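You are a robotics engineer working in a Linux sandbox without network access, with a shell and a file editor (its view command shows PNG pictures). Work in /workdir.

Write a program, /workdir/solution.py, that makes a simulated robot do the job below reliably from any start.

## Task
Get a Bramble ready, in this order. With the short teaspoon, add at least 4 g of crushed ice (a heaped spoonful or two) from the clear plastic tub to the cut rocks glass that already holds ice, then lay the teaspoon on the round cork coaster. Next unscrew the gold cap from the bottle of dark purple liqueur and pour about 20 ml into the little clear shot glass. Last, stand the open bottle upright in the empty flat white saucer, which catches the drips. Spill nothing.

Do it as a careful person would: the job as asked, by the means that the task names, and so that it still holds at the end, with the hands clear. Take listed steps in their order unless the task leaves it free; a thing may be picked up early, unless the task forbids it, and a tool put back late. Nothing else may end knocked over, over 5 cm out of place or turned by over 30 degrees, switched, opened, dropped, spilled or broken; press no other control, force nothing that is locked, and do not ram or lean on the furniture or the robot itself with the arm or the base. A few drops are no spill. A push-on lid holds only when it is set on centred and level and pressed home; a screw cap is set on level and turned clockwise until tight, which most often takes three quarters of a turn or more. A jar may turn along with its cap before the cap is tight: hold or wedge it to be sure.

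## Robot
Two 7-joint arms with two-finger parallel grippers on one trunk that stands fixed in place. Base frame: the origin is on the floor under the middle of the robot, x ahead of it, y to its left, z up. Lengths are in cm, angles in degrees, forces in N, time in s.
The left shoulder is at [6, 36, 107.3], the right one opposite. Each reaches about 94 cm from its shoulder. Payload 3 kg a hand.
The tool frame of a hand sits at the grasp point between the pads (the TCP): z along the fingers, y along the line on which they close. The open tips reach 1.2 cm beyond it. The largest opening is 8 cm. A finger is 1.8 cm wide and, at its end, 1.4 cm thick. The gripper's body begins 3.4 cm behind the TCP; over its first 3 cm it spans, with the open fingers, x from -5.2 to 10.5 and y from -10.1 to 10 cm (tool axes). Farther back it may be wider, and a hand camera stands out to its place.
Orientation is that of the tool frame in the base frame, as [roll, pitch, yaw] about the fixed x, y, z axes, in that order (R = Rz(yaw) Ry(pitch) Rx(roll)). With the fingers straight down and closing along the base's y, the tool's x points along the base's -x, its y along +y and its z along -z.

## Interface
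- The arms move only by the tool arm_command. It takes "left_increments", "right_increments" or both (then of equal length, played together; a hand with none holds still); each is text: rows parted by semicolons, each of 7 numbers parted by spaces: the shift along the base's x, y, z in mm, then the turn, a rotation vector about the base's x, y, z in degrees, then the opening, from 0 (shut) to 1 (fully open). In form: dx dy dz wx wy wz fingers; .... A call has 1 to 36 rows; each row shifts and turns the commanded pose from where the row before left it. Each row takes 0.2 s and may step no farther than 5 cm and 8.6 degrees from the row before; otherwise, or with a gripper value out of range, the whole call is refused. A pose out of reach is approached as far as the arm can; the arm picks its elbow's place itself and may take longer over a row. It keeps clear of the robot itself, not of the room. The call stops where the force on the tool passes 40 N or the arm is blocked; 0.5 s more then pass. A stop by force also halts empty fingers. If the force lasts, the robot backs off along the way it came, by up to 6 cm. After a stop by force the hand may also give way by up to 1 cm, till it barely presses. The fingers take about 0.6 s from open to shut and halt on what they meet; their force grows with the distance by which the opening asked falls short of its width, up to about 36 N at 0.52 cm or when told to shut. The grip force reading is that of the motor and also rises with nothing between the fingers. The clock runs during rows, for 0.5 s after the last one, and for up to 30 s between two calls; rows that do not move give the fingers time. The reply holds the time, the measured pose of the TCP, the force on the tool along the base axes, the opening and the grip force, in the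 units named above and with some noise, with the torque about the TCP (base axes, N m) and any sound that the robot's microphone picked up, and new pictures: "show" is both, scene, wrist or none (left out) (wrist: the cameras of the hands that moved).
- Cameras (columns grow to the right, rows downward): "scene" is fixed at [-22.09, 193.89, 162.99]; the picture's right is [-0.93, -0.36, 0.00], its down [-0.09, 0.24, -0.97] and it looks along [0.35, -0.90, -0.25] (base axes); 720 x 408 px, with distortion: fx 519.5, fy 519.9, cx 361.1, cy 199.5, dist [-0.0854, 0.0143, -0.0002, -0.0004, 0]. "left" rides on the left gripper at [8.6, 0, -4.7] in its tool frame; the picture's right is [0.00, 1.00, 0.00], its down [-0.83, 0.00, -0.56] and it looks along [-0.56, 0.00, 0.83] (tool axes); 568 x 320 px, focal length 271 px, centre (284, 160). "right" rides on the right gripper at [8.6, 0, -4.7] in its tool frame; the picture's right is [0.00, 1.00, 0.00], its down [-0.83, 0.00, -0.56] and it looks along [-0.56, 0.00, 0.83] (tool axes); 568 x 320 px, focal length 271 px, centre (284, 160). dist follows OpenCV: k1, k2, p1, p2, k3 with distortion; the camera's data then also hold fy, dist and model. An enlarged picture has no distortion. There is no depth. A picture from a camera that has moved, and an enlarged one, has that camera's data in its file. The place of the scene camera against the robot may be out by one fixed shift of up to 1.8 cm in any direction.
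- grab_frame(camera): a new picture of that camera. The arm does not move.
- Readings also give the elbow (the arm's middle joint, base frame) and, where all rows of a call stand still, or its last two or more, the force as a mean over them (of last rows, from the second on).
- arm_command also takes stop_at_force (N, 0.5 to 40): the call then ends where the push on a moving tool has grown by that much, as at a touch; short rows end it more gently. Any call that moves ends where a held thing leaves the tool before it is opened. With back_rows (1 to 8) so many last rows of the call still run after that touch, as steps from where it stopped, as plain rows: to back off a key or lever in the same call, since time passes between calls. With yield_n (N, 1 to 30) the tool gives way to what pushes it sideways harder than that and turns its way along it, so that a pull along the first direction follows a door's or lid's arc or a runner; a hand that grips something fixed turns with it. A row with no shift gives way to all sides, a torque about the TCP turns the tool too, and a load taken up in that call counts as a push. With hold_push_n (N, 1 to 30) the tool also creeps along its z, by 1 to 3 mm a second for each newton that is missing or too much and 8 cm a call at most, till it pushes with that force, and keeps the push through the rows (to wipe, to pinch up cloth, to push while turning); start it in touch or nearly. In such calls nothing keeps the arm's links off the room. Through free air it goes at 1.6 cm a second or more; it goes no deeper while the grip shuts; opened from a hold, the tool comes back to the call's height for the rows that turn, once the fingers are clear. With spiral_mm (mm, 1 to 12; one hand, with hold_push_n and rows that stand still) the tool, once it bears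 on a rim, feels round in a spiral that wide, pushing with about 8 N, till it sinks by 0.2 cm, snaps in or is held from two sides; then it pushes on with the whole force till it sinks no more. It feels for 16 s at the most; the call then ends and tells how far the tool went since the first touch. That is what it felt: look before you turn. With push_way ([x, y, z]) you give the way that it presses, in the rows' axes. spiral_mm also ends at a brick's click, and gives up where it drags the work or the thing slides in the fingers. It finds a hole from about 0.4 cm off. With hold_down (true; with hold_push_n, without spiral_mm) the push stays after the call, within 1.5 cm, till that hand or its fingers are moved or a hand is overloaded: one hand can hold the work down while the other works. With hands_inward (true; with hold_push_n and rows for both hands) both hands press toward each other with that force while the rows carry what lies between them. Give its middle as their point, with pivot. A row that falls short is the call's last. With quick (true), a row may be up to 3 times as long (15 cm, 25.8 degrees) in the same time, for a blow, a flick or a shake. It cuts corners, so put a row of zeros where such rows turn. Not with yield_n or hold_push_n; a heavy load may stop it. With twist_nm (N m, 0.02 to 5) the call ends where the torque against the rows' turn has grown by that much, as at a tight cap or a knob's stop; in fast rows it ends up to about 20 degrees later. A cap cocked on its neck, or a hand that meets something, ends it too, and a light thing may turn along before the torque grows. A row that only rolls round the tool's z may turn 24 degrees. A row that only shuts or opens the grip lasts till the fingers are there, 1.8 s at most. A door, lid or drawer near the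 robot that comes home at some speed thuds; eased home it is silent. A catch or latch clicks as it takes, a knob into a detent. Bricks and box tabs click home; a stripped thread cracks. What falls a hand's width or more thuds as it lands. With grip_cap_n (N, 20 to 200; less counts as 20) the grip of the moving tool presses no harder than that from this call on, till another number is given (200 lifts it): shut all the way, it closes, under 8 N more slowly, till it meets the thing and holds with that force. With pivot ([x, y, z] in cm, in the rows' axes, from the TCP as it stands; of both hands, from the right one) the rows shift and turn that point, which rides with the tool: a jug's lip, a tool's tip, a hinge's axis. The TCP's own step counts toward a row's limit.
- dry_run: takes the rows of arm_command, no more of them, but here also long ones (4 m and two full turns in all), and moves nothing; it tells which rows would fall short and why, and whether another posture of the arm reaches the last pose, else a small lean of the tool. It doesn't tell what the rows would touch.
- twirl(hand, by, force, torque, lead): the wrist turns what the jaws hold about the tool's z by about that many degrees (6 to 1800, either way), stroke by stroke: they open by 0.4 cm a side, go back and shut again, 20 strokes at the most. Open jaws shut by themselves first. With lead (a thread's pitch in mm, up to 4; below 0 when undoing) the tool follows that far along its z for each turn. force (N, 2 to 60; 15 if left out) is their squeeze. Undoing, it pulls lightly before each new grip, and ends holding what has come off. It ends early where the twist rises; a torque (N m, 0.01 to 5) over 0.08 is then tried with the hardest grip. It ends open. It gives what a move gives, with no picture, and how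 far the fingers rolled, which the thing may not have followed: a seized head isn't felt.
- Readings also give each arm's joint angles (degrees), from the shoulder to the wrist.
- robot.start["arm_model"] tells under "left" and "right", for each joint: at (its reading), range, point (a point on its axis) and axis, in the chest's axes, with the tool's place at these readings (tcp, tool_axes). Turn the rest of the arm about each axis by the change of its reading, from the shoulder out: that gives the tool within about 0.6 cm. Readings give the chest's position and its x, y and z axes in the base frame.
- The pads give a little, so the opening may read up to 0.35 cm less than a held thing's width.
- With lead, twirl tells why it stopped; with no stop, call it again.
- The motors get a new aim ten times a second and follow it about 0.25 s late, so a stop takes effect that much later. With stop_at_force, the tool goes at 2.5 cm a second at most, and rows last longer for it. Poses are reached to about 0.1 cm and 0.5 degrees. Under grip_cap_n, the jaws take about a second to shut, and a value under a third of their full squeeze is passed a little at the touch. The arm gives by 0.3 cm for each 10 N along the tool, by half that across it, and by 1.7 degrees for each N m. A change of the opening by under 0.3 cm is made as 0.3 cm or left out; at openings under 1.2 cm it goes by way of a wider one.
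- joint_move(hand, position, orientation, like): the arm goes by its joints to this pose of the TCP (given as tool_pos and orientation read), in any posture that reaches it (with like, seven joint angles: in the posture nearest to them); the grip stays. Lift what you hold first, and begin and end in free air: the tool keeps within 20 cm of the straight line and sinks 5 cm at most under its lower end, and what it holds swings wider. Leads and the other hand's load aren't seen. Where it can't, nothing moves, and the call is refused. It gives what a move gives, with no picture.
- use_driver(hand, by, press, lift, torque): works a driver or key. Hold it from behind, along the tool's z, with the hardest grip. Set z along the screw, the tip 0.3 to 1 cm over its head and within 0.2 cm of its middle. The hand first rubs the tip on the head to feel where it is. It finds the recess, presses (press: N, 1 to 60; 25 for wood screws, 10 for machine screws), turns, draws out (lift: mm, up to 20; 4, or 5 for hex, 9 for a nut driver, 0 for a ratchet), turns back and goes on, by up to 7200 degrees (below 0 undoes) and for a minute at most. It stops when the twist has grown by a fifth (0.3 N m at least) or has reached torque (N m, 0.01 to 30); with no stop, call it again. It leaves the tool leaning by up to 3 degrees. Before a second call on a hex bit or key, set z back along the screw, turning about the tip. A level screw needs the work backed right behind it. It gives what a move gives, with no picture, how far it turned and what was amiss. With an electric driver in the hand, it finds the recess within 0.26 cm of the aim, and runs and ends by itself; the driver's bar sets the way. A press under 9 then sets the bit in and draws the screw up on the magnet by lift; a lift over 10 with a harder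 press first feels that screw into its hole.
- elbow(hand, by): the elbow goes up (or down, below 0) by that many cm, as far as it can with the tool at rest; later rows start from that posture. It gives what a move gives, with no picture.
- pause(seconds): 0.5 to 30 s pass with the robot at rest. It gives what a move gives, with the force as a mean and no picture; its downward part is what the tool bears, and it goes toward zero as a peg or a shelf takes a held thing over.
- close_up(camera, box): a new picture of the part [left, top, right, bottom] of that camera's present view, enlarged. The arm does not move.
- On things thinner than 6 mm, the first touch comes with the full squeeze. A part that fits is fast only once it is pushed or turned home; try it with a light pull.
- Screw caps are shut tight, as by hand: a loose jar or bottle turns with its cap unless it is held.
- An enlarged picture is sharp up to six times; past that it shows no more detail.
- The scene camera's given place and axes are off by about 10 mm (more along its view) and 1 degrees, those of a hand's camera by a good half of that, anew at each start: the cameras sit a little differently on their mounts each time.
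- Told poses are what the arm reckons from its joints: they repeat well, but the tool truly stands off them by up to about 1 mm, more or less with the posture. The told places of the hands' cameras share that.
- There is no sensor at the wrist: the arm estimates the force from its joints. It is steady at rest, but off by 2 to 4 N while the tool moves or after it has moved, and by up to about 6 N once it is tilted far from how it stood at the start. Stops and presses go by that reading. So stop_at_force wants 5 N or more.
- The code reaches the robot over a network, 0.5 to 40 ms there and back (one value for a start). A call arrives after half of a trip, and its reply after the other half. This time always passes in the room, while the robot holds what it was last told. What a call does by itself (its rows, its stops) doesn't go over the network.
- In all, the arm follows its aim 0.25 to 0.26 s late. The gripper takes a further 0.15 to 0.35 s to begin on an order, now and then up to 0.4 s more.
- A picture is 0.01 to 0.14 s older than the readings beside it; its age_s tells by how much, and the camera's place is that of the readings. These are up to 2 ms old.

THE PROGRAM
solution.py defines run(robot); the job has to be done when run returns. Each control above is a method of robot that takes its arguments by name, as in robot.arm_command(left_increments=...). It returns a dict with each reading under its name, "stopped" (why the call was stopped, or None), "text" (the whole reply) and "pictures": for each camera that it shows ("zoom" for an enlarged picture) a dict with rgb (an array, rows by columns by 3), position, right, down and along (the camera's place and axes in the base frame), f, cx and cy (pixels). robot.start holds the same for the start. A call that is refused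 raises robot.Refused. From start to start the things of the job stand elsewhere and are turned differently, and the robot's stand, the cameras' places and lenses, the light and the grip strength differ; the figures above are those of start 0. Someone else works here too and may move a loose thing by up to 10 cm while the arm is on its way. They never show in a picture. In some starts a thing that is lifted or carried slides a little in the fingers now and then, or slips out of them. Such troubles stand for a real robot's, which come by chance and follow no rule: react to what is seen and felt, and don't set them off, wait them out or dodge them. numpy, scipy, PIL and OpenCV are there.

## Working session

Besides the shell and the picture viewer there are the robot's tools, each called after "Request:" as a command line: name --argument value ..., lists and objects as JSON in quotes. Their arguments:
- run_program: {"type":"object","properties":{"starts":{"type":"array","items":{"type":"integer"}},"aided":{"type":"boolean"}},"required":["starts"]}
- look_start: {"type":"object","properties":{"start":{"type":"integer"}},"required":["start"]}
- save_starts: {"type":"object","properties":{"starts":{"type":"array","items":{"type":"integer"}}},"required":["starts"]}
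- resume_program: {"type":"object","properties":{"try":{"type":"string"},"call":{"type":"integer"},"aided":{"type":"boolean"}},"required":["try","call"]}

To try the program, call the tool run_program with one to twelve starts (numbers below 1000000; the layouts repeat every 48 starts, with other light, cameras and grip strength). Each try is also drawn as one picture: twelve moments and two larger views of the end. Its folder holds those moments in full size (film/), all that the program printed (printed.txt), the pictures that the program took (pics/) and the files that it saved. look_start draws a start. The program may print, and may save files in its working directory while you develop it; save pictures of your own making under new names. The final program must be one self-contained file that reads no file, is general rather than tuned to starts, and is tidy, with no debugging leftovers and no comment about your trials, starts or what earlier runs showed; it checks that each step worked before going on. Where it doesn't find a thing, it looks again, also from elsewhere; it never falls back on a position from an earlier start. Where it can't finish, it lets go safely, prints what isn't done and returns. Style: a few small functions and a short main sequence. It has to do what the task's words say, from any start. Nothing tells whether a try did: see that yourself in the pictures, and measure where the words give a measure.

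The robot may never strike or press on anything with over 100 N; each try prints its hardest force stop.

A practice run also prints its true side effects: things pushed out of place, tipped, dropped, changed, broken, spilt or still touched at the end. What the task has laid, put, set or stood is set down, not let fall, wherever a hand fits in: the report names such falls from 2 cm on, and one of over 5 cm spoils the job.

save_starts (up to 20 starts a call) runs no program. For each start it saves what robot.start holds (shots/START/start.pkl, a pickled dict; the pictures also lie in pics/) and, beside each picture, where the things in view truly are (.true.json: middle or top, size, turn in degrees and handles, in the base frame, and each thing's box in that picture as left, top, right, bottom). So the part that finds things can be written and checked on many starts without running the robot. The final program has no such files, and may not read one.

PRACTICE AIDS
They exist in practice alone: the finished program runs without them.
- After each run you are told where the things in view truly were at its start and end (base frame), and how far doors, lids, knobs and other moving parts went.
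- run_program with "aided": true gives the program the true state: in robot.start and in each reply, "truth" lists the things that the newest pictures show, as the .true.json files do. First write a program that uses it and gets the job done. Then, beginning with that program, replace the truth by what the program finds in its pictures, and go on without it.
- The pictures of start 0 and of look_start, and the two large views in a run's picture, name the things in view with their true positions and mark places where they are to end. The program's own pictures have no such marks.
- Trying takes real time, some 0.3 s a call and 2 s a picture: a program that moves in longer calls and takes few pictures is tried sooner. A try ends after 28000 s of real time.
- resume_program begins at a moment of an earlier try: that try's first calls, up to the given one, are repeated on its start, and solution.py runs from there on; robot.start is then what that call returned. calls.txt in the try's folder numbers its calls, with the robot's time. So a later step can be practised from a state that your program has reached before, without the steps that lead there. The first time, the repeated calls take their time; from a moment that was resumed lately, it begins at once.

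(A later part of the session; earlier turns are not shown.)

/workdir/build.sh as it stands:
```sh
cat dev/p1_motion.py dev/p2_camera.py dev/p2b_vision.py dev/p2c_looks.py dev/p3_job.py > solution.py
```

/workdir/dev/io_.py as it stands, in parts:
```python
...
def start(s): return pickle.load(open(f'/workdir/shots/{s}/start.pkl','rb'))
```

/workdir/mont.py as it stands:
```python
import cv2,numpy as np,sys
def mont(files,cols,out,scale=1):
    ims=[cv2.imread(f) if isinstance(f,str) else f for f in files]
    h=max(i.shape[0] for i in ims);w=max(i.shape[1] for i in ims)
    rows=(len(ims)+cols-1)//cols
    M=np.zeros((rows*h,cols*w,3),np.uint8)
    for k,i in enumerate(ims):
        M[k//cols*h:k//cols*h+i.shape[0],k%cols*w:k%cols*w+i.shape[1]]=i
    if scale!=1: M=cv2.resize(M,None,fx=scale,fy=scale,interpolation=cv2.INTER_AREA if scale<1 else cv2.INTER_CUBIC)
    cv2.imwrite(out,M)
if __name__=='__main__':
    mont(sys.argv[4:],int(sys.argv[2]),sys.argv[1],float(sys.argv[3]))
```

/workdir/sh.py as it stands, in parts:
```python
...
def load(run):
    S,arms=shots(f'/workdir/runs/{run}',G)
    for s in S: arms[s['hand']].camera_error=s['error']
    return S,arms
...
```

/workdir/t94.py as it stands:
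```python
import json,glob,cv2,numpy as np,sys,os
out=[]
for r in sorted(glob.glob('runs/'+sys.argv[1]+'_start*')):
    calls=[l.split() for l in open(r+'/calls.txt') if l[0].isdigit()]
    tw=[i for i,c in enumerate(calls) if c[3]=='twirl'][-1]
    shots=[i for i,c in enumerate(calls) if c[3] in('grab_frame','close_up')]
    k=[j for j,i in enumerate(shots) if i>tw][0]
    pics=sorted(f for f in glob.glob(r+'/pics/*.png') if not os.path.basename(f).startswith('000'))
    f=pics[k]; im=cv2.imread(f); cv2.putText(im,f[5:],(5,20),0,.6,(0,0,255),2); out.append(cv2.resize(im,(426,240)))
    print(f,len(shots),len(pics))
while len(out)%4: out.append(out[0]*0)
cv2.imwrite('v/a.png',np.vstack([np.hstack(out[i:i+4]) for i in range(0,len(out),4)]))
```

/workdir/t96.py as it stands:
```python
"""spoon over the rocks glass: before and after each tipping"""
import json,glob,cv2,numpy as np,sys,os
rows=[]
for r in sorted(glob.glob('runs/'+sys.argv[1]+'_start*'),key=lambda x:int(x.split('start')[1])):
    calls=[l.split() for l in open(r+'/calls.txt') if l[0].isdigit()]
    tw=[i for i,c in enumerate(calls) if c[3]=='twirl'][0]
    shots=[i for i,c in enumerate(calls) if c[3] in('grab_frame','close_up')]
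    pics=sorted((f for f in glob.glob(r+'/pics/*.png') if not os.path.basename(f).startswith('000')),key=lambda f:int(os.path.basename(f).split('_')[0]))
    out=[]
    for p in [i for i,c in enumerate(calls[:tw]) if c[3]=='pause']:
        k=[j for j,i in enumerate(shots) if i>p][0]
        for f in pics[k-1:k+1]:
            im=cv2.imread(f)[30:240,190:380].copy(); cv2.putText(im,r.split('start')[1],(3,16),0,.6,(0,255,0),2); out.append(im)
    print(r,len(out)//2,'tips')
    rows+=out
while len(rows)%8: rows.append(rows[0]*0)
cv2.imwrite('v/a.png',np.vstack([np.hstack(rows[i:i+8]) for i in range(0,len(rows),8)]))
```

View /workdir/v/l.png

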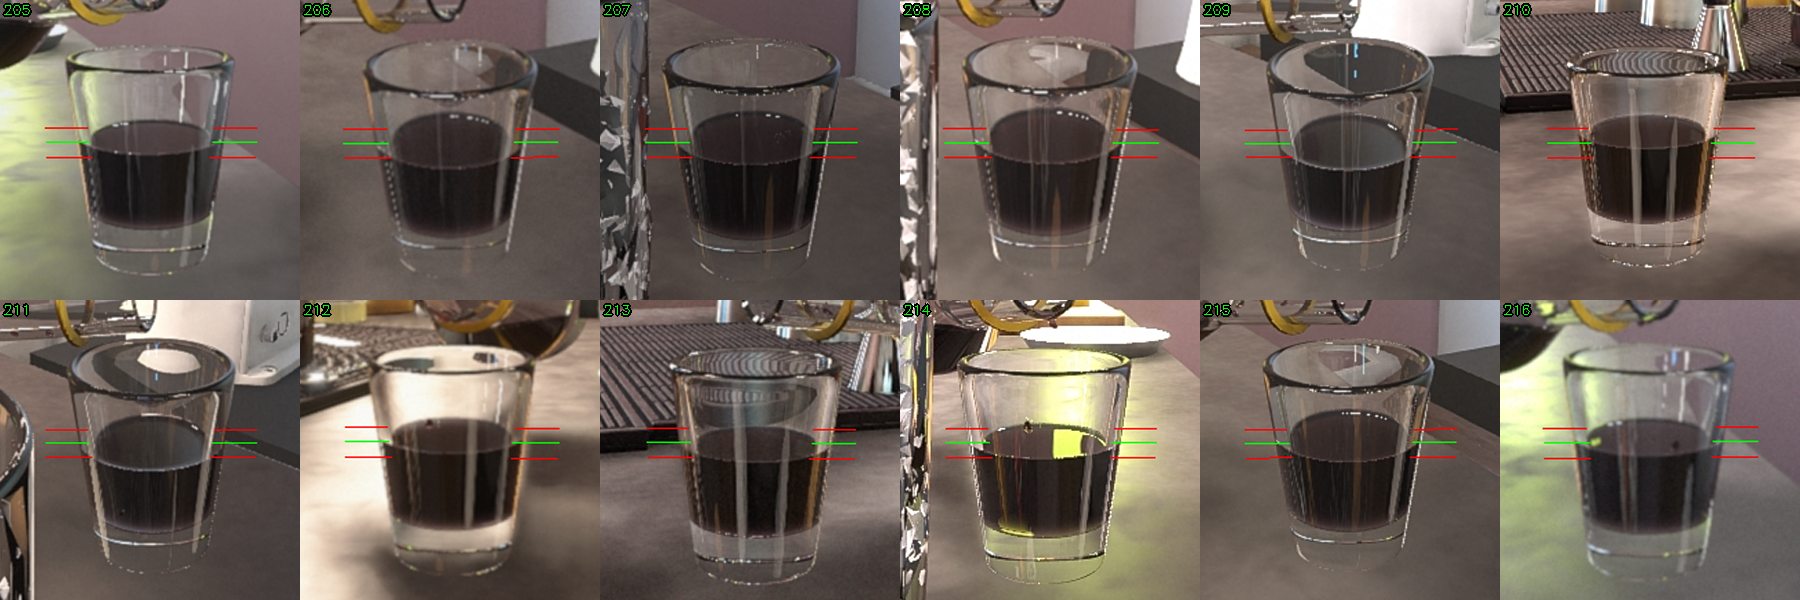

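View /workdir/v/s.png

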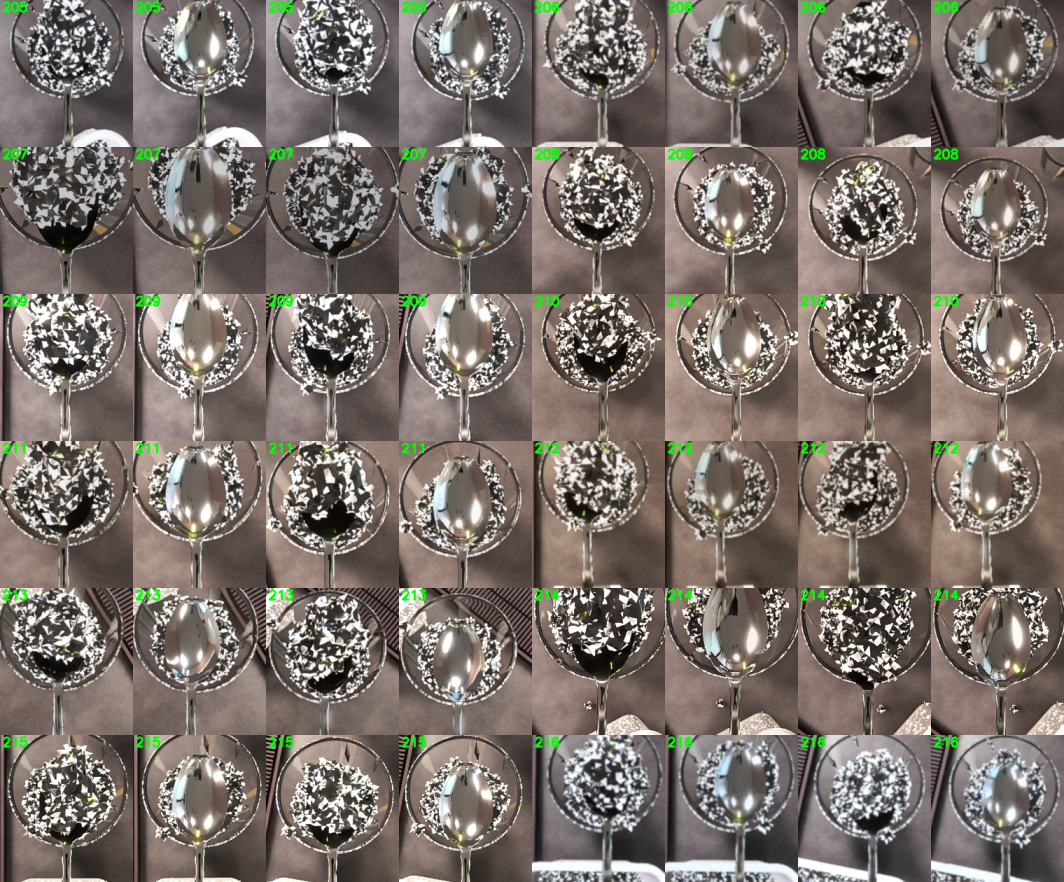

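View /workdir/v/c.png

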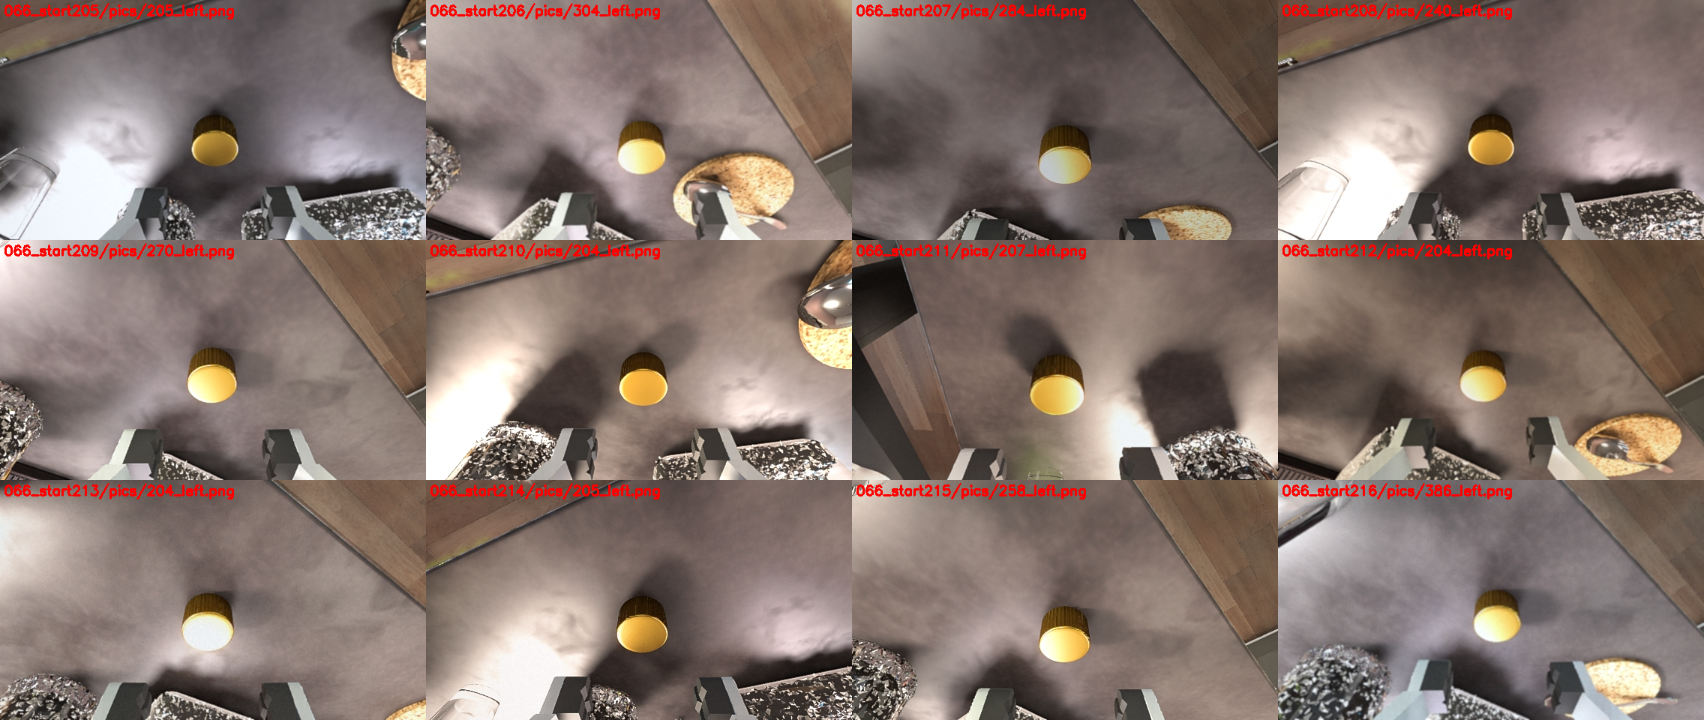

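View /workdir/v/a.png

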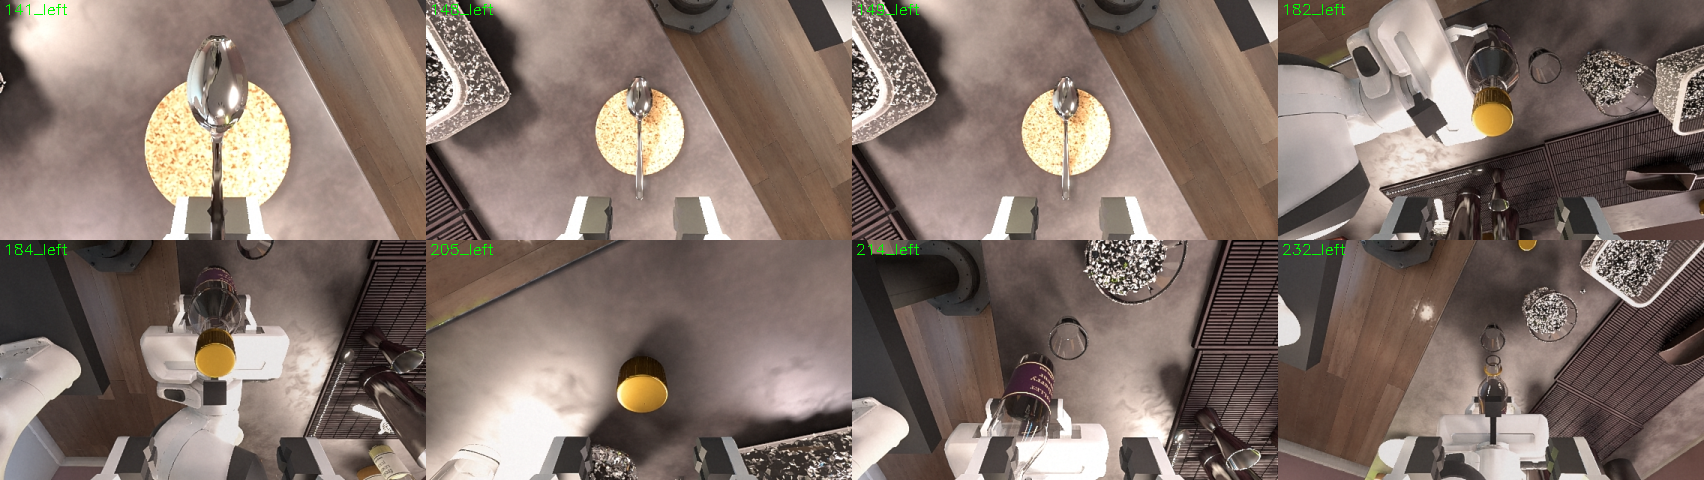

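```bash
cd /workdir; python3 - <<'E'
import glob,json,cv2,numpy as np
from mont import mont
ims=[]
for f in sorted(glob.glob('runs/066_start214/pics/*.png'),key=lambda f:int(f.split('/')[-1].split('_')[0])):
    n=int(f.split('/')[-1].split('_')[0])
    if 'zoom' in f or 'scene' in f or n>240: continue
    d=json.load(open(f[:-4]+'.json')); A=np.array([d['right'],d['down'],d['along']]); s=A@(np.array([68,12,93])-d['position'])
    if s[2]<5 or s[2]>70: continue
    u,v=d['cx']+d['f']*s[0]/s[2],d['cy']+d['f']*s[1]/s[2]
    if not(20<u<548 and 10<v<310): continue
    k=300/(d['f']*22/s[2]); M=np.float32([[k,0,150-k*u],[0,k,150-k*v]])
    im=cv2.warpAffine(cv2.imread(f),M,(300,300),flags=cv2.INTER_CUBIC); cv2.putText(im,f.split('/')[-1][:-4],(3,14),0,.5,(0,255,0),1); ims.append(im)
print(len(ims)); mont(ims[:18],6,'v/a.png')
E
cat > solution.py <<'E'
def run(robot):
    print(robot.start["text"])
E
```

```text
25
```

View /workdir/v/a.png

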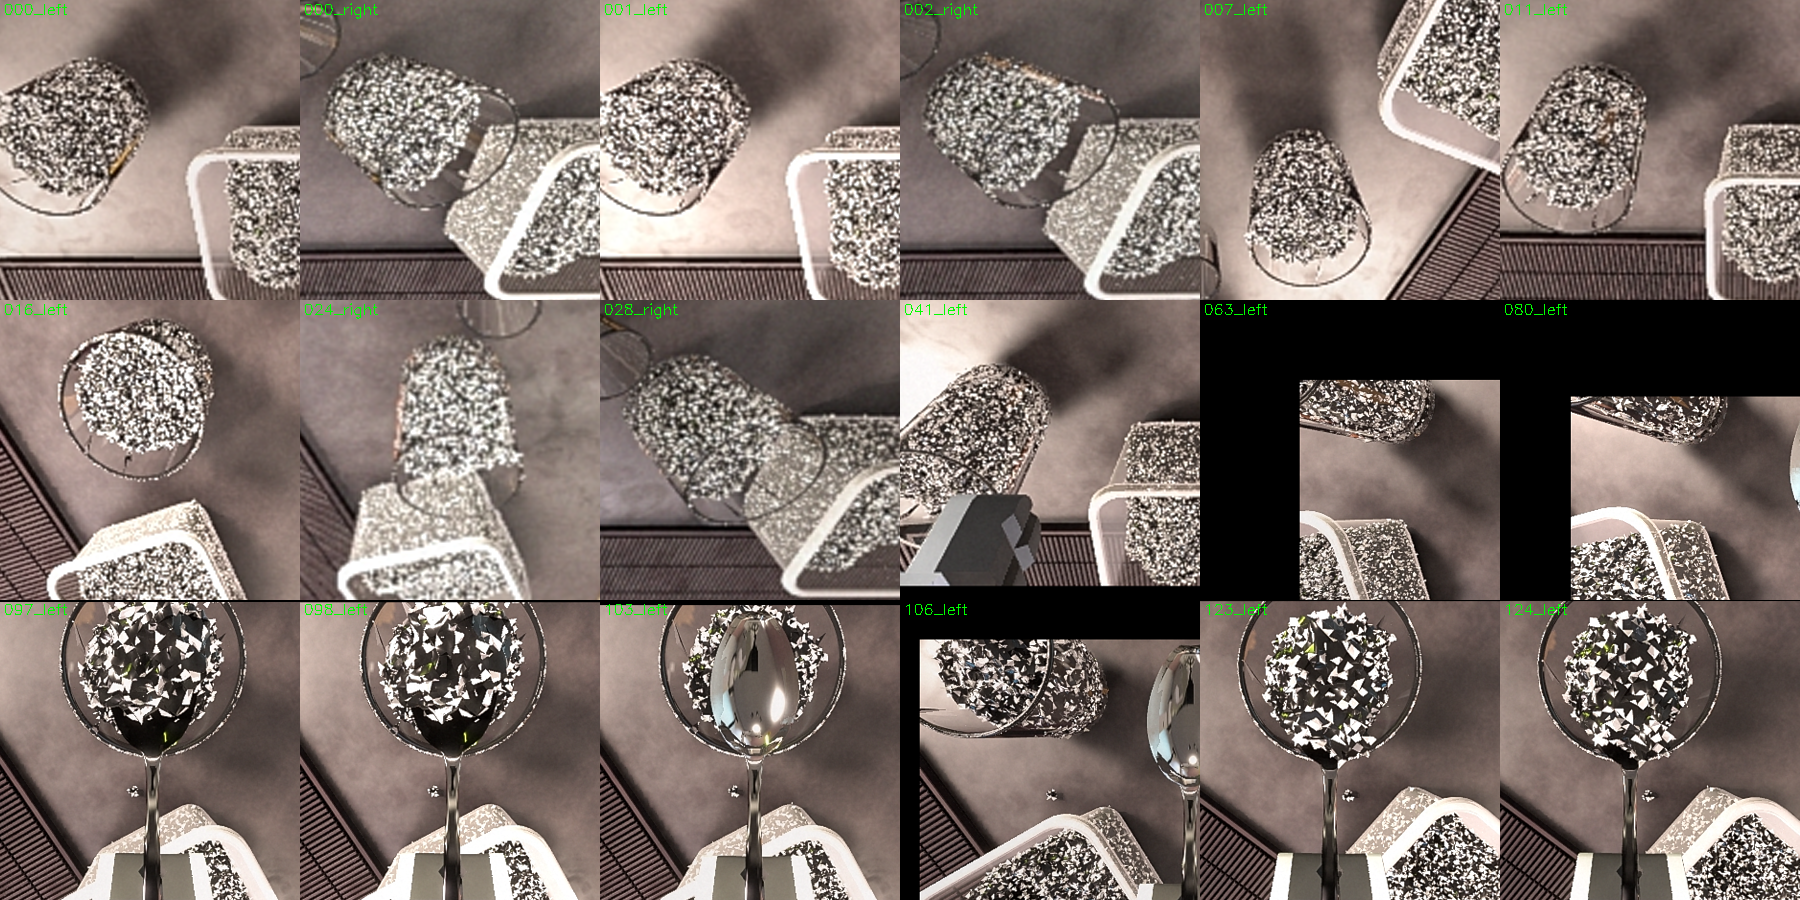

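Request:
resume_program --try "066_start207" --call 223

```text
start 207: the program ran to its end; ended at 295 s after 0 calls; force stops 1, the hardest at 40 N; side effects: liqueur is still touched; picture: runs/067_start207/film.png
truly, at the start (base frame, cm): teaspoon middle [54.6, 12.5, 90.7], turned -49.0 degrees; ice tub middle [72.0, 25.0, 94.3], turned 90.0 degrees; cut rocks glass middle [70.9, 0.5, 94.8], turned -93.0 degrees; spare coaster middle [59.0, 34.7, 90.3], turned -178.0 degrees; blackberry liqueur bottle middle [73.2, -20.1, 101.1], turned -148.0 degrees; shot glass middle [62.1, -3.2, 93.0], turned -78.0 degrees; lemon slice dish middle [64.5, -33.4, 90.9], turned -179.0 degrees; lid middle [73.2, -20.1, 111.6], turned -148.0 degrees; steel shaker middle [89.5, -27.5, 99.8], turned 90.0 degrees; bar spoon middle [81.6, -34.5, 91.4], turned 91.0 degrees; spirit measure middle [84.5, -17.5, 95.4], turned 90.0 degrees
truly, at the end (base frame, cm): teaspoon middle [58.9, 35.3, 91.2], turned -80.0 degrees; ice tub middle [72.0, 25.0, 94.3], turned 90.0 degrees; cut rocks glass middle [70.9, 0.5, 94.8], turned -93.0 degrees; spare coaster middle [59.0, 34.7, 90.3], turned -178.0 degrees; blackberry liqueur bottle middle [55.1, 3.7, 101.2], turned -145.0 degrees; shot glass middle [62.1, -3.2, 93.0], turned -78.0 degrees; lemon slice dish middle [64.5, -33.4, 90.9], turned -179.0 degrees; lid middle [55.3, 4.0, 111.7], turned -145.0 degrees; spirit measure middle [84.5, -17.5, 95.4], turned 90.0 degrees; bar mat middle [93.8, 18.0, 90.5], turned 90.0 degrees; bar spoon middle [81.6, -34.5, 91.4], turned 91.0 degrees
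truly, parts that move: top bar drawer unit drawer slides from 0 (shut) to 475 (open) mm: 0 at the start, 0 to 0 on the way, 0 at the end
time: 295.5
left_tool_pos: [40.41, 60.17, 131.98]
left_orientation: [-179.8, -0.2, -145.1]
left_contact_force: [-1.7, -1.2, 1.5]
left_ft_torque: [0.19, -0.11, 0.0]
left_width: 2.78
left_grip_force: 0.1
left_joint angles: [-22.8, -21.6, -9.3, 104.1, -3.2, 97.5, 3.1]
left_elbow: [1.71, 35.61, 139.71]
right_tool_pos: [54.87, 3.39, 99.81]
right_orientation: [-175.2, -88.0, 55.2]
right_contact_force: [-0.3, 2.5, -4.2]
right_ft_torque: [-0.24, -0.42, -0.2]
right_width: 5.93
right_grip_force: 39.0
right_joint angles: [14.5, 13.3, 18.0, 133.4, 146.2, 56.6, 14.7]
right_elbow: [19.79, -29.79, 136.2]
right joints allow a turn about the tool's z of: [190.0, -230.0]
chest position: [0.02, 0.02, 107.32]
chest axes: [[1.0, 0.0, -0.0001], [0.0, 1.0, 0.0], [0.0001, 0.0, 1.0]]
stops so far: 1, the hardest at 40 N
stopped in row 5 (right hand): the force on the tool changed by as much as was asked; the commanded pose now lies on the row's line, as far along as the tool got
```

```bash
cd /workdir; bash build.sh; cmp solution.py final_v6.py && echo restored; cat runs/067_start207/printed.txt | cut -c1-400
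```

```text
restored
time: 295.5
left_tool_pos: [40.41, 60.17, 131.98]
left_orientation: [-179.8, -0.2, -145.1]
left_contact_force: [-1.7, -1.2, 1.5]
left_ft_torque: [0.19, -0.11, 0.0]
left_width: 2.78
left_grip_force: 0.1
left_joint angles: [-22.8, -21.6, -9.3, 104.1, -3.2, 97.5, 3.1]
left_elbow: [1.71, 35.61, 139.71]
right_tool_pos: [54.87, 3.39, 99.81]
right_orientation: [-175.2, -88.0, 55.2]
right_contact_force: [-0.3, 2.5, -4.2]
right_ft_torque: [-0.24, -0.42, -0.2]
right_width: 5.93
right_grip_force: 39.0
right_joint angles: [14.5, 13.3, 18.0, 133.4, 146.2, 56.6, 14.7]
right_elbow: [19.79, -29.79, 136.2]
right joints allow a turn about the tool's z of: [190.0, -230.0]
chest position: [0.02, 0.02, 107.32]
chest axes: [[1.0, 0.0, -0.0001], [0.0, 1.0, 0.0], [0.0001, 0.0, 1.0]]
stops so far: 1, the hardest at 40 N
stopped in row 5 (right hand): the force on the tool changed by as much as was asked; the commanded pose now lies on the row's line, as far along as the tool got
```

Request:
run_program --starts '[217,218,219,220,221,222,223,224,225,226,227,228]'

```text
start 217: the program ran to its end; ended at 389 s after 307 calls; force stops 0; side effects: none; picture: runs/068_start217/film.png
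truly, at the start (base frame, cm): teaspoon middle [51.4, 19.1, 90.7], turned 41.0 degrees; ice tub middle [67.0, 25.0, 94.3], turned 90.0 degrees; cut rocks glass middle [66.2, 0.0, 94.8], turned -11.0 degrees; spare coaster middle [52.8, 40.5, 90.3], turned -68.0 degrees; blackberry liqueur bottle middle [48.3, -18.4, 101.1], turned -109.0 degrees; shot glass middle [55.5, -3.3, 93.0], turned -81.0 degrees; lemon slice dish middle [58.3, -33.6, 90.9], turned -50.0 degrees; lid middle [48.3, -18.4, 111.6], turned -110.0 degrees
truly, at the end (base frame, cm): teaspoon middle [52.7, 40.9, 91.2], turned -80.0 degrees; ice tub middle [67.0, 25.0, 94.3], turned 90.0 degrees; cut rocks glass middle [66.2, 0.0, 94.8], turned -11.0 degrees; spare coaster middle [52.8, 40.4, 90.3], turned -68.0 degrees; blackberry liqueur bottle middle [58.0, -33.7, 101.6], turned -138.0 degrees; shot glass middle [55.5, -3.3, 93.0], turned -80.0 degrees; lemon slice dish middle [58.3, -33.6, 90.9], turned -50.0 degrees; lemon half middle [53.0, -75.0, 94.0], turned 140.0 degrees; lemon half middle [59.0, -66.5, 94.0], turned -170.0 degrees
Done: the ice is in, and 20 ml are poured.

start 218: the program ran to its end; ended at 434 s after 337 calls; force stops 0; side effects: none; picture: runs/068_start218/film.png
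truly, at the start (base frame, cm): teaspoon middle [57.1, 19.9, 90.7], turned 122.0 degrees; ice tub middle [72.0, 25.0, 94.3], turned 90.0 degrees; cut rocks glass middle [68.0, 7.9, 94.8], turned 7.0 degrees; spare coaster middle [57.0, 43.8, 90.3], turned -33.0 degrees; blackberry liqueur bottle middle [67.5, -12.5, 101.1], turned 168.0 degrees; shot glass middle [58.4, 3.0, 93.0], turned 11.0 degrees; lemon slice dish middle [61.1, -31.0, 90.9], turned -21.0 degrees; lid middle [67.5, -12.5, 111.6], turned 168.0 degrees; steel shaker middle [89.5, -27.5, 99.8], turned 90.0 degrees; spirit measure middle [84.5, -17.5, 95.4], turned 90.0 degrees; bar spoon middle [81.6, -34.5, 91.4], turned 91.0 degrees
truly, at the end (base frame, cm): teaspoon middle [56.9, 44.5, 91.2], turned -80.0 degrees; ice tub middle [72.0, 25.0, 94.3], turned 90.0 degrees; cut rocks glass middle [68.0, 7.9, 94.8], turned 7.0 degrees; spare coaster middle [56.9, 43.8, 90.3], turned -33.0 degrees; blackberry liqueur bottle middle [60.9, -31.0, 101.6], turned 157.0 degrees; shot glass middle [58.4, 3.0, 93.0], turned 11.0 degrees; lemon slice dish middle [61.1, -31.0, 90.9], turned -21.0 degrees; lemon half middle [58.0, -75.0, 94.0], turned 140.0 degrees
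truly, parts that move: top bar drawer unit drawer slides from 0 (shut) to 475 (open) mm: 0 at the start, 0 to 0 on the way, 0 at the end
Done: the ice is in, and 21 ml are poured.

start 219: the program ran to its end; ended at 391 s after 315 calls; force stops 0; side effects: none; picture: runs/068_start219/film.png
truly, at the start (base frame, cm): teaspoon middle [55.3, 13.8, 90.7], turned 54.0 degrees; ice tub middle [72.0, 20.0, 94.3], turned 90.0 degrees; cut rocks glass middle [72.3, 1.0, 94.8], turned 69.0 degrees; spare coaster middle [57.2, 28.9, 90.3], turned -41.0 degrees; blackberry liqueur bottle middle [74.2, -17.5, 101.1], turned -5.0 degrees; shot glass middle [62.9, -14.5, 93.0], turned -22.0 degrees; lemon slice dish middle [63.7, -35.7, 90.9], turned 14.0 degrees; lid middle [74.2, -17.5, 111.6], turned -5.0 degrees; steel shaker middle [89.5, -32.5, 99.8], turned 90.0 degrees; spirit measure middle [84.5, -22.5, 95.4], turned 90.0 degrees
truly, at the end (base frame, cm): teaspoon middle [57.4, 29.6, 91.2], turned -101.0 degrees; ice tub middle [72.0, 20.0, 94.3], turned 90.0 degrees; cut rocks glass middle [72.3, 1.0, 94.8], turned 69.0 degrees; spare coaster middle [57.2, 28.9, 90.3], turned -41.0 degrees; blackberry liqueur bottle middle [63.4, -35.4, 101.6], turned 19.0 degrees; shot glass middle [62.9, -14.5, 93.0], turned -22.0 degrees; lemon slice dish middle [63.7, -35.7, 90.9], turned 14.0 degrees
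Done: the ice is in, and 20 ml are poured.

start 220: the program ran to its end; ended at 429 s after 341 calls; force stops 0; side effects: none; picture: runs/068_start220/film.png
truly, at the start (base frame, cm): teaspoon middle [54.4, 19.9, 90.7], turned -174.0 degrees; ice tub middle [72.0, 25.0, 94.3], turned 90.0 degrees; cut rocks glass middle [71.9, 8.7, 94.8], turned -6.0 degrees; spare coaster middle [55.1, 39.5, 90.3], turned -136.0 degrees; blackberry liqueur bottle middle [51.7, -0.2, 101.1], turned -74.0 degrees; shot glass middle [66.0, -4.6, 93.0], turned -16.0 degrees; lemon slice dish middle [62.5, -38.2, 90.9], turned -128.0 degrees; lid middle [51.7, -0.2, 111.6], turned -74.0 degrees; spirit measure middle [84.5, -17.5, 95.4], turned 90.0 degrees
truly, at the end (base frame, cm): teaspoon middle [55.0, 40.2, 91.2], turned -80.0 degrees; ice tub middle [72.0, 25.0, 94.3], turned 90.0 degrees; cut rocks glass middle [71.9, 8.7, 94.8], turned -6.0 degrees; spare coaster middle [55.1, 39.5, 90.3], turned -136.0 degrees; blackberry liqueur bottle middle [62.2, -38.2, 101.6], turned -119.0 degrees; shot glass middle [66.0, -4.6, 93.0], turned -16.0 degrees; lemon slice dish middle [62.5, -38.2, 90.9], turned -128.0 degrees; lemon half middle [58.0, -75.0, 94.0], turned 140.0 degrees
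truly, parts that move: kitchen scale tare button slides from 0 (shut) to 2 (open) mm: -0 at the start, -0 to -0 on the way, -0 at the end; right glass cupboard door turns from 0 (shut) to 108 (open) degrees: 0 at the start, 0 to 0 on the way, 0 at the end; top bar drawer unit drawer slides from 0 (shut) to 475 (open) mm: 0 at the start, 0 to 0 on the way, 0 at the end
Done: the ice is in, and 20 ml are poured.

start 221: the program ran to its end; ended at 378 s after 306 calls; force stops 0; side effects: none; picture: runs/068_start221/film.png
truly, at the start (base frame, cm): teaspoon middle [46.3, 34.2, 90.7], turned -75.0 degrees; ice tub middle [67.0, 30.0, 94.3], turned 90.0 degrees; cut rocks glass middle [65.6, 9.2, 94.8], turned 153.0 degrees; spare coaster middle [58.7, 49.4, 90.3], turned -173.0 degrees; blackberry liqueur bottle middle [67.6, -15.9, 101.1], turned 131.0 degrees; shot glass middle [50.6, 2.7, 93.0], turned -29.0 degrees; lemon slice dish middle [60.5, -31.5, 90.9], turned 67.0 degrees; lid middle [67.6, -15.9, 111.6], turned 131.0 degrees
truly, at the end (base frame, cm): teaspoon middle [58.4, 50.0, 91.2], turned -62.0 degrees; ice tub middle [67.0, 30.0, 94.3], turned 90.0 degrees; cut rocks glass middle [65.6, 9.2, 94.8], turned 153.0 degrees; spare coaster middle [58.7, 49.4, 90.3], turned -173.0 degrees; blackberry liqueur bottle middle [60.5, -31.4, 101.6], turned 112.0 degrees; shot glass middle [50.6, 2.7, 93.0], turned -29.0 degrees; lemon slice dish middle [60.5, -31.5, 90.9], turned 67.0 degrees; lemon half middle [53.0, -70.0, 94.0], turned 140.0 degrees; lemon half middle [59.0, -61.5, 94.0], turned -170.0 degrees
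Done: the ice is in, and 19 ml are poured.

start 222: the program ran to its end; ended at 384 s after 310 calls; force stops 0; side effects: none; picture: runs/068_start222/film.png
truly, at the start (base frame, cm): teaspoon middle [55.2, 20.6, 90.7], turned 23.0 degrees; ice tub middle [72.0, 25.0, 94.3], turned 90.0 degrees; cut rocks glass middle [62.5, 4.8, 94.8], turned -118.0 degrees; spare coaster middle [56.5, 33.7, 90.3], turned 89.0 degrees; blackberry liqueur bottle middle [71.6, -17.5, 101.1], turned 7.0 degrees; shot glass middle [60.0, -5.0, 93.0], turned 90.0 degrees; lemon slice dish middle [58.7, -31.9, 90.9], turned -160.0 degrees; lid middle [71.6, -17.5, 111.6], turned 7.0 degrees; spirit measure middle [84.5, -17.5, 95.4], turned 90.0 degrees; steel shaker middle [89.5, -27.5, 99.8], turned 90.0 degrees
truly, at the end (base frame, cm): teaspoon middle [56.4, 34.2, 91.2], turned -80.0 degrees; ice tub middle [72.0, 25.0, 94.3], turned 90.0 degrees; cut rocks glass middle [62.5, 4.8, 94.8], turned -118.0 degrees; spare coaster middle [56.4, 33.7, 90.3], turned 89.0 degrees; blackberry liqueur bottle middle [58.7, -31.9, 101.6], turned 36.0 degrees; shot glass middle [60.0, -5.0, 93.0], turned 90.0 degrees; lemon slice dish middle [58.7, -31.9, 90.9], turned -160.0 degrees; lemon half middle [58.0, -75.0, 94.0], turned 140.0 degrees
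truly, parts that move: top bar drawer unit drawer slides from 0 (shut) to 475 (open) mm: 0 at the start, 0 to 0 on the way, 0 at the end
Done: the ice is in, and 20 ml are poured.

start 223: the program ran to its end; ended at 421 s after 344 calls; force stops 0; side effects: none; picture: runs/068_start223/film.png
truly, at the start (base frame, cm): teaspoon middle [53.2, 21.5, 90.7], turned 67.0 degrees; ice tub middle [72.0, 25.0, 94.3], turned 90.0 degrees; cut rocks glass middle [66.3, 9.6, 94.8], turned -88.0 degrees; spare coaster middle [56.0, 40.7, 90.3], turned 37.0 degrees; blackberry liqueur bottle middle [52.0, -1.5, 101.1], turned 156.0 degrees; shot glass middle [61.5, -6.9, 93.0], turned -102.0 degrees; lemon slice dish middle [69.1, -36.4, 90.9], turned -61.0 degrees; lid middle [52.0, -1.5, 111.6], turned 156.0 degrees
truly, at the end (base frame, cm): teaspoon middle [55.9, 41.6, 91.2], turned -101.0 degrees; ice tub middle [72.0, 25.0, 94.3], turned 90.0 degrees; cut rocks glass middle [66.3, 9.6, 94.8], turned -88.0 degrees; spare coaster middle [55.8, 40.6, 90.3], turned 37.0 degrees; blackberry liqueur bottle middle [69.2, -36.0, 101.6], turned -175.0 degrees; shot glass middle [61.5, -6.9, 93.0], turned -102.0 degrees; lemon slice dish middle [69.1, -36.4, 90.9], turned -61.0 degrees; lemon half middle [58.0, -75.0, 94.0], turned 140.0 degrees
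Setback: the bottle has slid in the fingers.
Done: the ice is in, and 18 ml are poured.

start 224: the program ran to its end; ended at 532 s after 382 calls; force stops 0; side effects: none; picture: runs/068_start224/film.png
truly, at the start (base frame, cm): teaspoon middle [60.5, 10.2, 90.7], turned -127.0 degrees; ice tub middle [77.0, 20.0, 94.3], turned 90.0 degrees; cut rocks glass middle [73.3, -7.0, 94.8], turned 6.0 degrees; spare coaster middle [60.5, 25.2, 90.3], turned -117.0 degrees; blackberry liqueur bottle middle [64.2, -18.9, 101.1], turned 63.0 degrees; shot glass middle [63.0, -11.0, 93.0], turned 90.0 degrees; lemon slice dish middle [71.7, -38.2, 90.9], turned -158.0 degrees; lid middle [64.2, -18.9, 111.6], turned 63.0 degrees
truly, at the end (base frame, cm): teaspoon middle [60.4, 26.3, 91.2], turned -80.0 degrees; ice tub middle [77.0, 20.0, 94.3], turned 90.0 degrees; cut rocks glass middle [73.3, -7.0, 94.8], turned 6.0 degrees; spare coaster middle [60.5, 25.2, 90.3], turned -117.0 degrees; blackberry liqueur bottle middle [71.2, -38.0, 101.6], turned 43.0 degrees; shot glass middle [63.0, -11.0, 93.0], turned 90.0 degrees; lemon slice dish middle [71.7, -38.2, 90.9], turned -158.0 degrees
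truly, parts that move: top bar drawer unit drawer slides from 0 (shut) to 475 (open) mm: 0 at the start, 0 to 0 on the way, 0 at the end
Setback: the cap does not come off.
Done: the ice is in, and 21 ml are poured.

start 225: the program ran to its end; ended at 568 s after 461 calls; force stops 0; side effects: none; picture: runs/068_start225/film.png
truly, at the start (base frame, cm): teaspoon middle [51.5, 22.4, 90.7], turned 167.0 degrees; ice tub middle [67.0, 25.0, 94.3], turned 90.0 degrees; cut rocks glass middle [54.9, 7.8, 94.8], turned 40.0 degrees; spare coaster middle [49.6, 34.5, 90.3], turned -47.0 degrees; blackberry liqueur bottle middle [67.9, -30.9, 101.1], turned -175.0 degrees; shot glass middle [51.8, -6.4, 93.0], turned -152.0 degrees; lemon slice dish middle [54.1, -34.7, 90.9], turned 78.0 degrees; lid middle [67.9, -30.9, 111.6], turned -175.0 degrees
truly, at the end (base frame, cm): teaspoon middle [50.1, 35.1, 91.2], turned -99.0 degrees; ice tub middle [67.0, 25.0, 94.3], turned 90.0 degrees; cut rocks glass middle [54.9, 7.8, 94.8], turned 40.0 degrees; spare coaster middle [50.1, 34.4, 90.3], turned -46.0 degrees; blackberry liqueur bottle middle [54.0, -34.6, 101.6], turned -174.0 degrees; shot glass middle [51.8, -6.4, 93.0], turned -152.0 degrees; lemon slice dish middle [54.1, -34.7, 90.9], turned 78.0 degrees; lemon half middle [53.0, -75.0, 94.0], turned 140.0 degrees; lemon half middle [59.0, -66.5, 94.0], turned -170.0 degrees
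truly, parts that move: top bar drawer unit drawer slides from 0 (shut) to 475 (open) mm: 0 at the start, 0 to 0 on the way, 0 at the end
Setback: the left arm has no clear way.
Setback: the left arm has no clear way.
Setback: the left arm has no clear way.
Done: the ice is in, and 21 ml are poured.

start 226: the program ran to its end; ended at 588 s after 444 calls; force stops 0; side effects: none; picture: runs/068_start226/film.png
truly, at the start (base frame, cm): teaspoon middle [57.8, 10.5, 90.7], turned 99.0 degrees; ice tub middle [77.0, 25.0, 94.3], turned 90.0 degrees; cut rocks glass middle [76.5, 5.0, 94.8], turned 131.0 degrees; spare coaster middle [60.0, 27.6, 90.3], turned -64.0 degrees; blackberry liqueur bottle middle [71.8, -15.6, 101.1], turned -93.0 degrees; shot glass middle [71.5, -6.0, 93.0], turned -67.0 degrees; lemon slice dish middle [66.4, -30.4, 90.9], turned 126.0 degrees; lid middle [71.8, -15.6, 111.6], turned -93.0 degrees
truly, at the end (base frame, cm): teaspoon middle [59.9, 28.6, 91.2], turned -80.0 degrees; ice tub middle [77.0, 25.0, 94.3], turned 90.0 degrees; cut rocks glass middle [76.5, 5.0, 94.8], turned 131.0 degrees; spare coaster middle [60.0, 27.5, 90.3], turned -64.0 degrees; blackberry liqueur bottle middle [65.1, -30.7, 101.6], turned -81.0 degrees; shot glass middle [71.5, -6.0, 93.0], turned -67.0 degrees; lemon slice dish middle [66.4, -30.4, 90.9], turned 126.0 degrees
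truly, parts that move: top bar drawer unit drawer slides from 0 (shut) to 475 (open) mm: 0 at the start, 0 to 0 on the way, 0 at the end
Setback: the bottle has slid in the fingers.
Setback: the cap does not come off.
Done: the ice is in, and 21 ml are poured.

start 227: the program ran to its end; ended at 455 s after 346 calls; force stops 0; side effects: none; picture: runs/068_start227/film.png
truly, at the start (base frame, cm): teaspoon middle [56.3, 19.0, 90.7], turned -140.0 degrees; ice tub middle [72.0, 25.0, 94.3], turned 90.0 degrees; cut rocks glass middle [71.8, -0.7, 94.8], turned 54.0 degrees; spare coaster middle [56.5, 40.0, 90.3], turned 80.0 degrees; blackberry liqueur bottle middle [74.0, -35.6, 101.1], turned -44.0 degrees; shot glass middle [58.1, -3.2, 93.0], turned -65.0 degrees; lemon slice dish middle [59.0, -38.5, 90.9], turned 84.0 degrees; lid middle [74.0, -35.6, 111.6], turned -44.0 degrees; steel shaker middle [89.5, -27.5, 99.8], turned 90.0 degrees; bar spoon middle [81.6, -34.5, 91.4], turned 91.0 degrees
truly, at the end (base frame, cm): teaspoon middle [56.4, 40.5, 91.2], turned -80.0 degrees; ice tub middle [72.0, 25.0, 94.3], turned 90.0 degrees; cut rocks glass middle [71.8, -0.7, 94.8], turned 54.0 degrees; spare coaster middle [56.5, 40.0, 90.3], turned 80.0 degrees; blackberry liqueur bottle middle [59.3, -38.1, 101.6], turned -50.0 degrees; shot glass middle [58.1, -3.2, 93.0], turned -65.0 degrees; lemon slice dish middle [59.0, -38.5, 90.9], turned 84.0 degrees; lemon half middle [58.0, -75.0, 94.0], turned 140.0 degrees
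Done: the ice is in, and 20 ml are poured.

start 228: the program ran to its end; ended at 447 s after 361 calls; force stops 0; side effects: none; picture: runs/068_start228/film.png
truly, at the start (base frame, cm): teaspoon middle [59.0, 23.0, 90.7], turned 127.0 degrees; ice tub middle [77.0, 25.0, 94.3], turned 90.0 degrees; cut rocks glass middle [72.6, 6.8, 94.8], turned 146.0 degrees; spare coaster middle [65.5, 44.5, 90.3], turned 166.0 degrees; blackberry liqueur bottle middle [60.4, 6.2, 101.1], turned 131.0 degrees; shot glass middle [61.6, -6.4, 93.0], turned -74.0 degrees; lemon slice dish middle [64.6, -37.3, 90.9], turned -155.0 degrees; lid middle [60.4, 6.2, 111.6], turned 131.0 degrees; spirit measure middle [89.5, -17.5, 95.4], turned 90.0 degrees; steel shaker middle [94.5, -27.5, 99.8], turned 90.0 degrees
truly, at the end (base frame, cm): teaspoon middle [65.6, 45.2, 91.2], turned -100.0 degrees; ice tub middle [77.0, 25.0, 94.3], turned 90.0 degrees; cut rocks glass middle [72.6, 6.8, 94.8], turned 146.0 degrees; spare coaster middle [65.5, 44.5, 90.3], turned 166.0 degrees; blackberry liqueur bottle middle [64.5, -37.4, 101.6], turned 122.0 degrees; shot glass middle [61.6, -6.4, 93.0], turned -74.0 degrees; lemon slice dish middle [64.6, -37.3, 90.9], turned -155.0 degrees
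truly, parts that move: top bar drawer unit drawer slides from 0 (shut) to 475 (open) mm: 0 at the start, 0 to 0 on the way, 0 at the end
Done: the ice is in, and 20 ml are poured.
```

```bash
cd /workdir; python3 level.py 068 | cut -c1-90; python3 -c "
import cv2; im=cv2.imread('v/a.png'); cv2.imwrite('v/l.png',cv2.resize(im,None,fx=.7,fy=.7,interpolation=cv2.INTER_AREA))"; python3 t96.py 068 | awk '{printf "%s ", $2}'; python3 -c "
import cv2; im=cv2.imread('v/a.png'); cv2.imwrite('v/s.png',cv2.resize(im,None,fx=.75,fy=.75,interpolation=cv2.INTER_AREA))"; python3 t94.py 068 > /dev/null; python3 -c "
import cv2; im=cv2.imread('v/a.png'); cv2.imwrite('v/c.png',cv2.resize(im,None,fx=.6,fy=.6,interpolation=cv2.INTER_AREA))"; echo; cmp solution.py runs/068_start228/solution.py && cmp solution.py runs/065_start133/solution.py && echo "same file as run"; grep -nE "open\(|truth|pickle|imwrite|print\(|import " solution.py; grep -niE "#.*(start [0-9]|trial|run [0-9]|debug|todo)" solution.py; awk 'length>120' solution.py | wc -l; cat runs/06[568]_*/printed.txt | grep -a "^Setback" | sed 's/row [0-9]*/row N/' | cut -c1-75 | sort | uniq -c | sort -rn; grep -al "left hand): the held" runs/06[568]_*/printed.txt | wc -l; for s in 206 215 216; do :; done
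```

```text
217 dz -0.11 fit 0.81 [ 2.3  2.   6.9 10.2 13.4 15.  17.1 18.8 20.1] ['20']
218 dz -0.13 fit 0.74 [ 5.8  7.2 10.2 12.6 15.  17.9 18.4 21.  21.4] ['21']
219 dz 0.53 fit 0.74 [ 2.3  5.8  7.6  8.7 11.4 14.6 17.1 19.7 19.7] ['20']
220 dz 0.20 fit 0.72 [ 2.3  2.3  6.5  9.8 12.6 14.6 15.8 17.5 19.2] ['20']
221 dz -0.27 fit 0.61 [ 0.3  4.4  6.9  9.1 13.  15.4 16.3 17.5 17.9] ['19']
222 dz -0.33 fit 0.60 [ 6.1 10.2 11.4 13.  13.8 15.  17.5 18.8 20.1] ['20']
223 dz 0.07 fit 0.74 [ 9.1 11.  13.4 14.6 16.3 17.9 18.8 19.2 19.2] ['18']
224 dz -0.13 fit 0.66 [ 0.   0.   0.3  4.4 10.6 13.8 16.7 17.9 20.1] ['21']
225 dz 0.47 fit 0.82 [ 2.3  5.4  8.7 12.6 15.8 18.4 19.7 21.4 22.8] ['21']
226 dz 0.11 fit 0.74 [ 5.1  8.3 10.2 11.  12.6 15.  17.1 19.2 20.1] ['21']
227 dz -0.64 fit 0.85 [ 6.1  8.  11.8 13.8 14.2 16.3 17.1 19.7 19.7] ['20']
228 dz 0.27 fit 0.65 [ 9.1 10.6 12.6 14.2 15.  16.3 16.7 17.9 19.7] ['20']
2 2 2 2 2 2 2 2 2 2 2 2 
same file as run
6:from contextlib import suppress
7:from itertools import product
9:import cv2
10:import numpy as np
11:from scipy.optimize import least_squares
12:from scipy.spatial.distance import cdist
13:from scipy.spatial.transform import Rotation
1526:            print(f"Setback: {setback}.")
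1546:            print("Not done:", ", ".join(list(STEPS)[done:]) + ".")
1548:    print(f"Done: the ice is in, and {millilitres(bar.depth_poured):.0f} ml are poured.")
0
      6 Setback: the left arm did not get there: stopped in row N (left hand): the 
      4 Setback: the left arm has no clear way.
      3 Setback: the cap does not come off.
      3 Setback: the bottle has slid in the fingers.
      2 Setback: the right arm did not get there: stopped in row N (right hand): th
      1 Setback: the teaspoon has been moved.
      1 Setback: the fingers missed the teaspoon.
5
```

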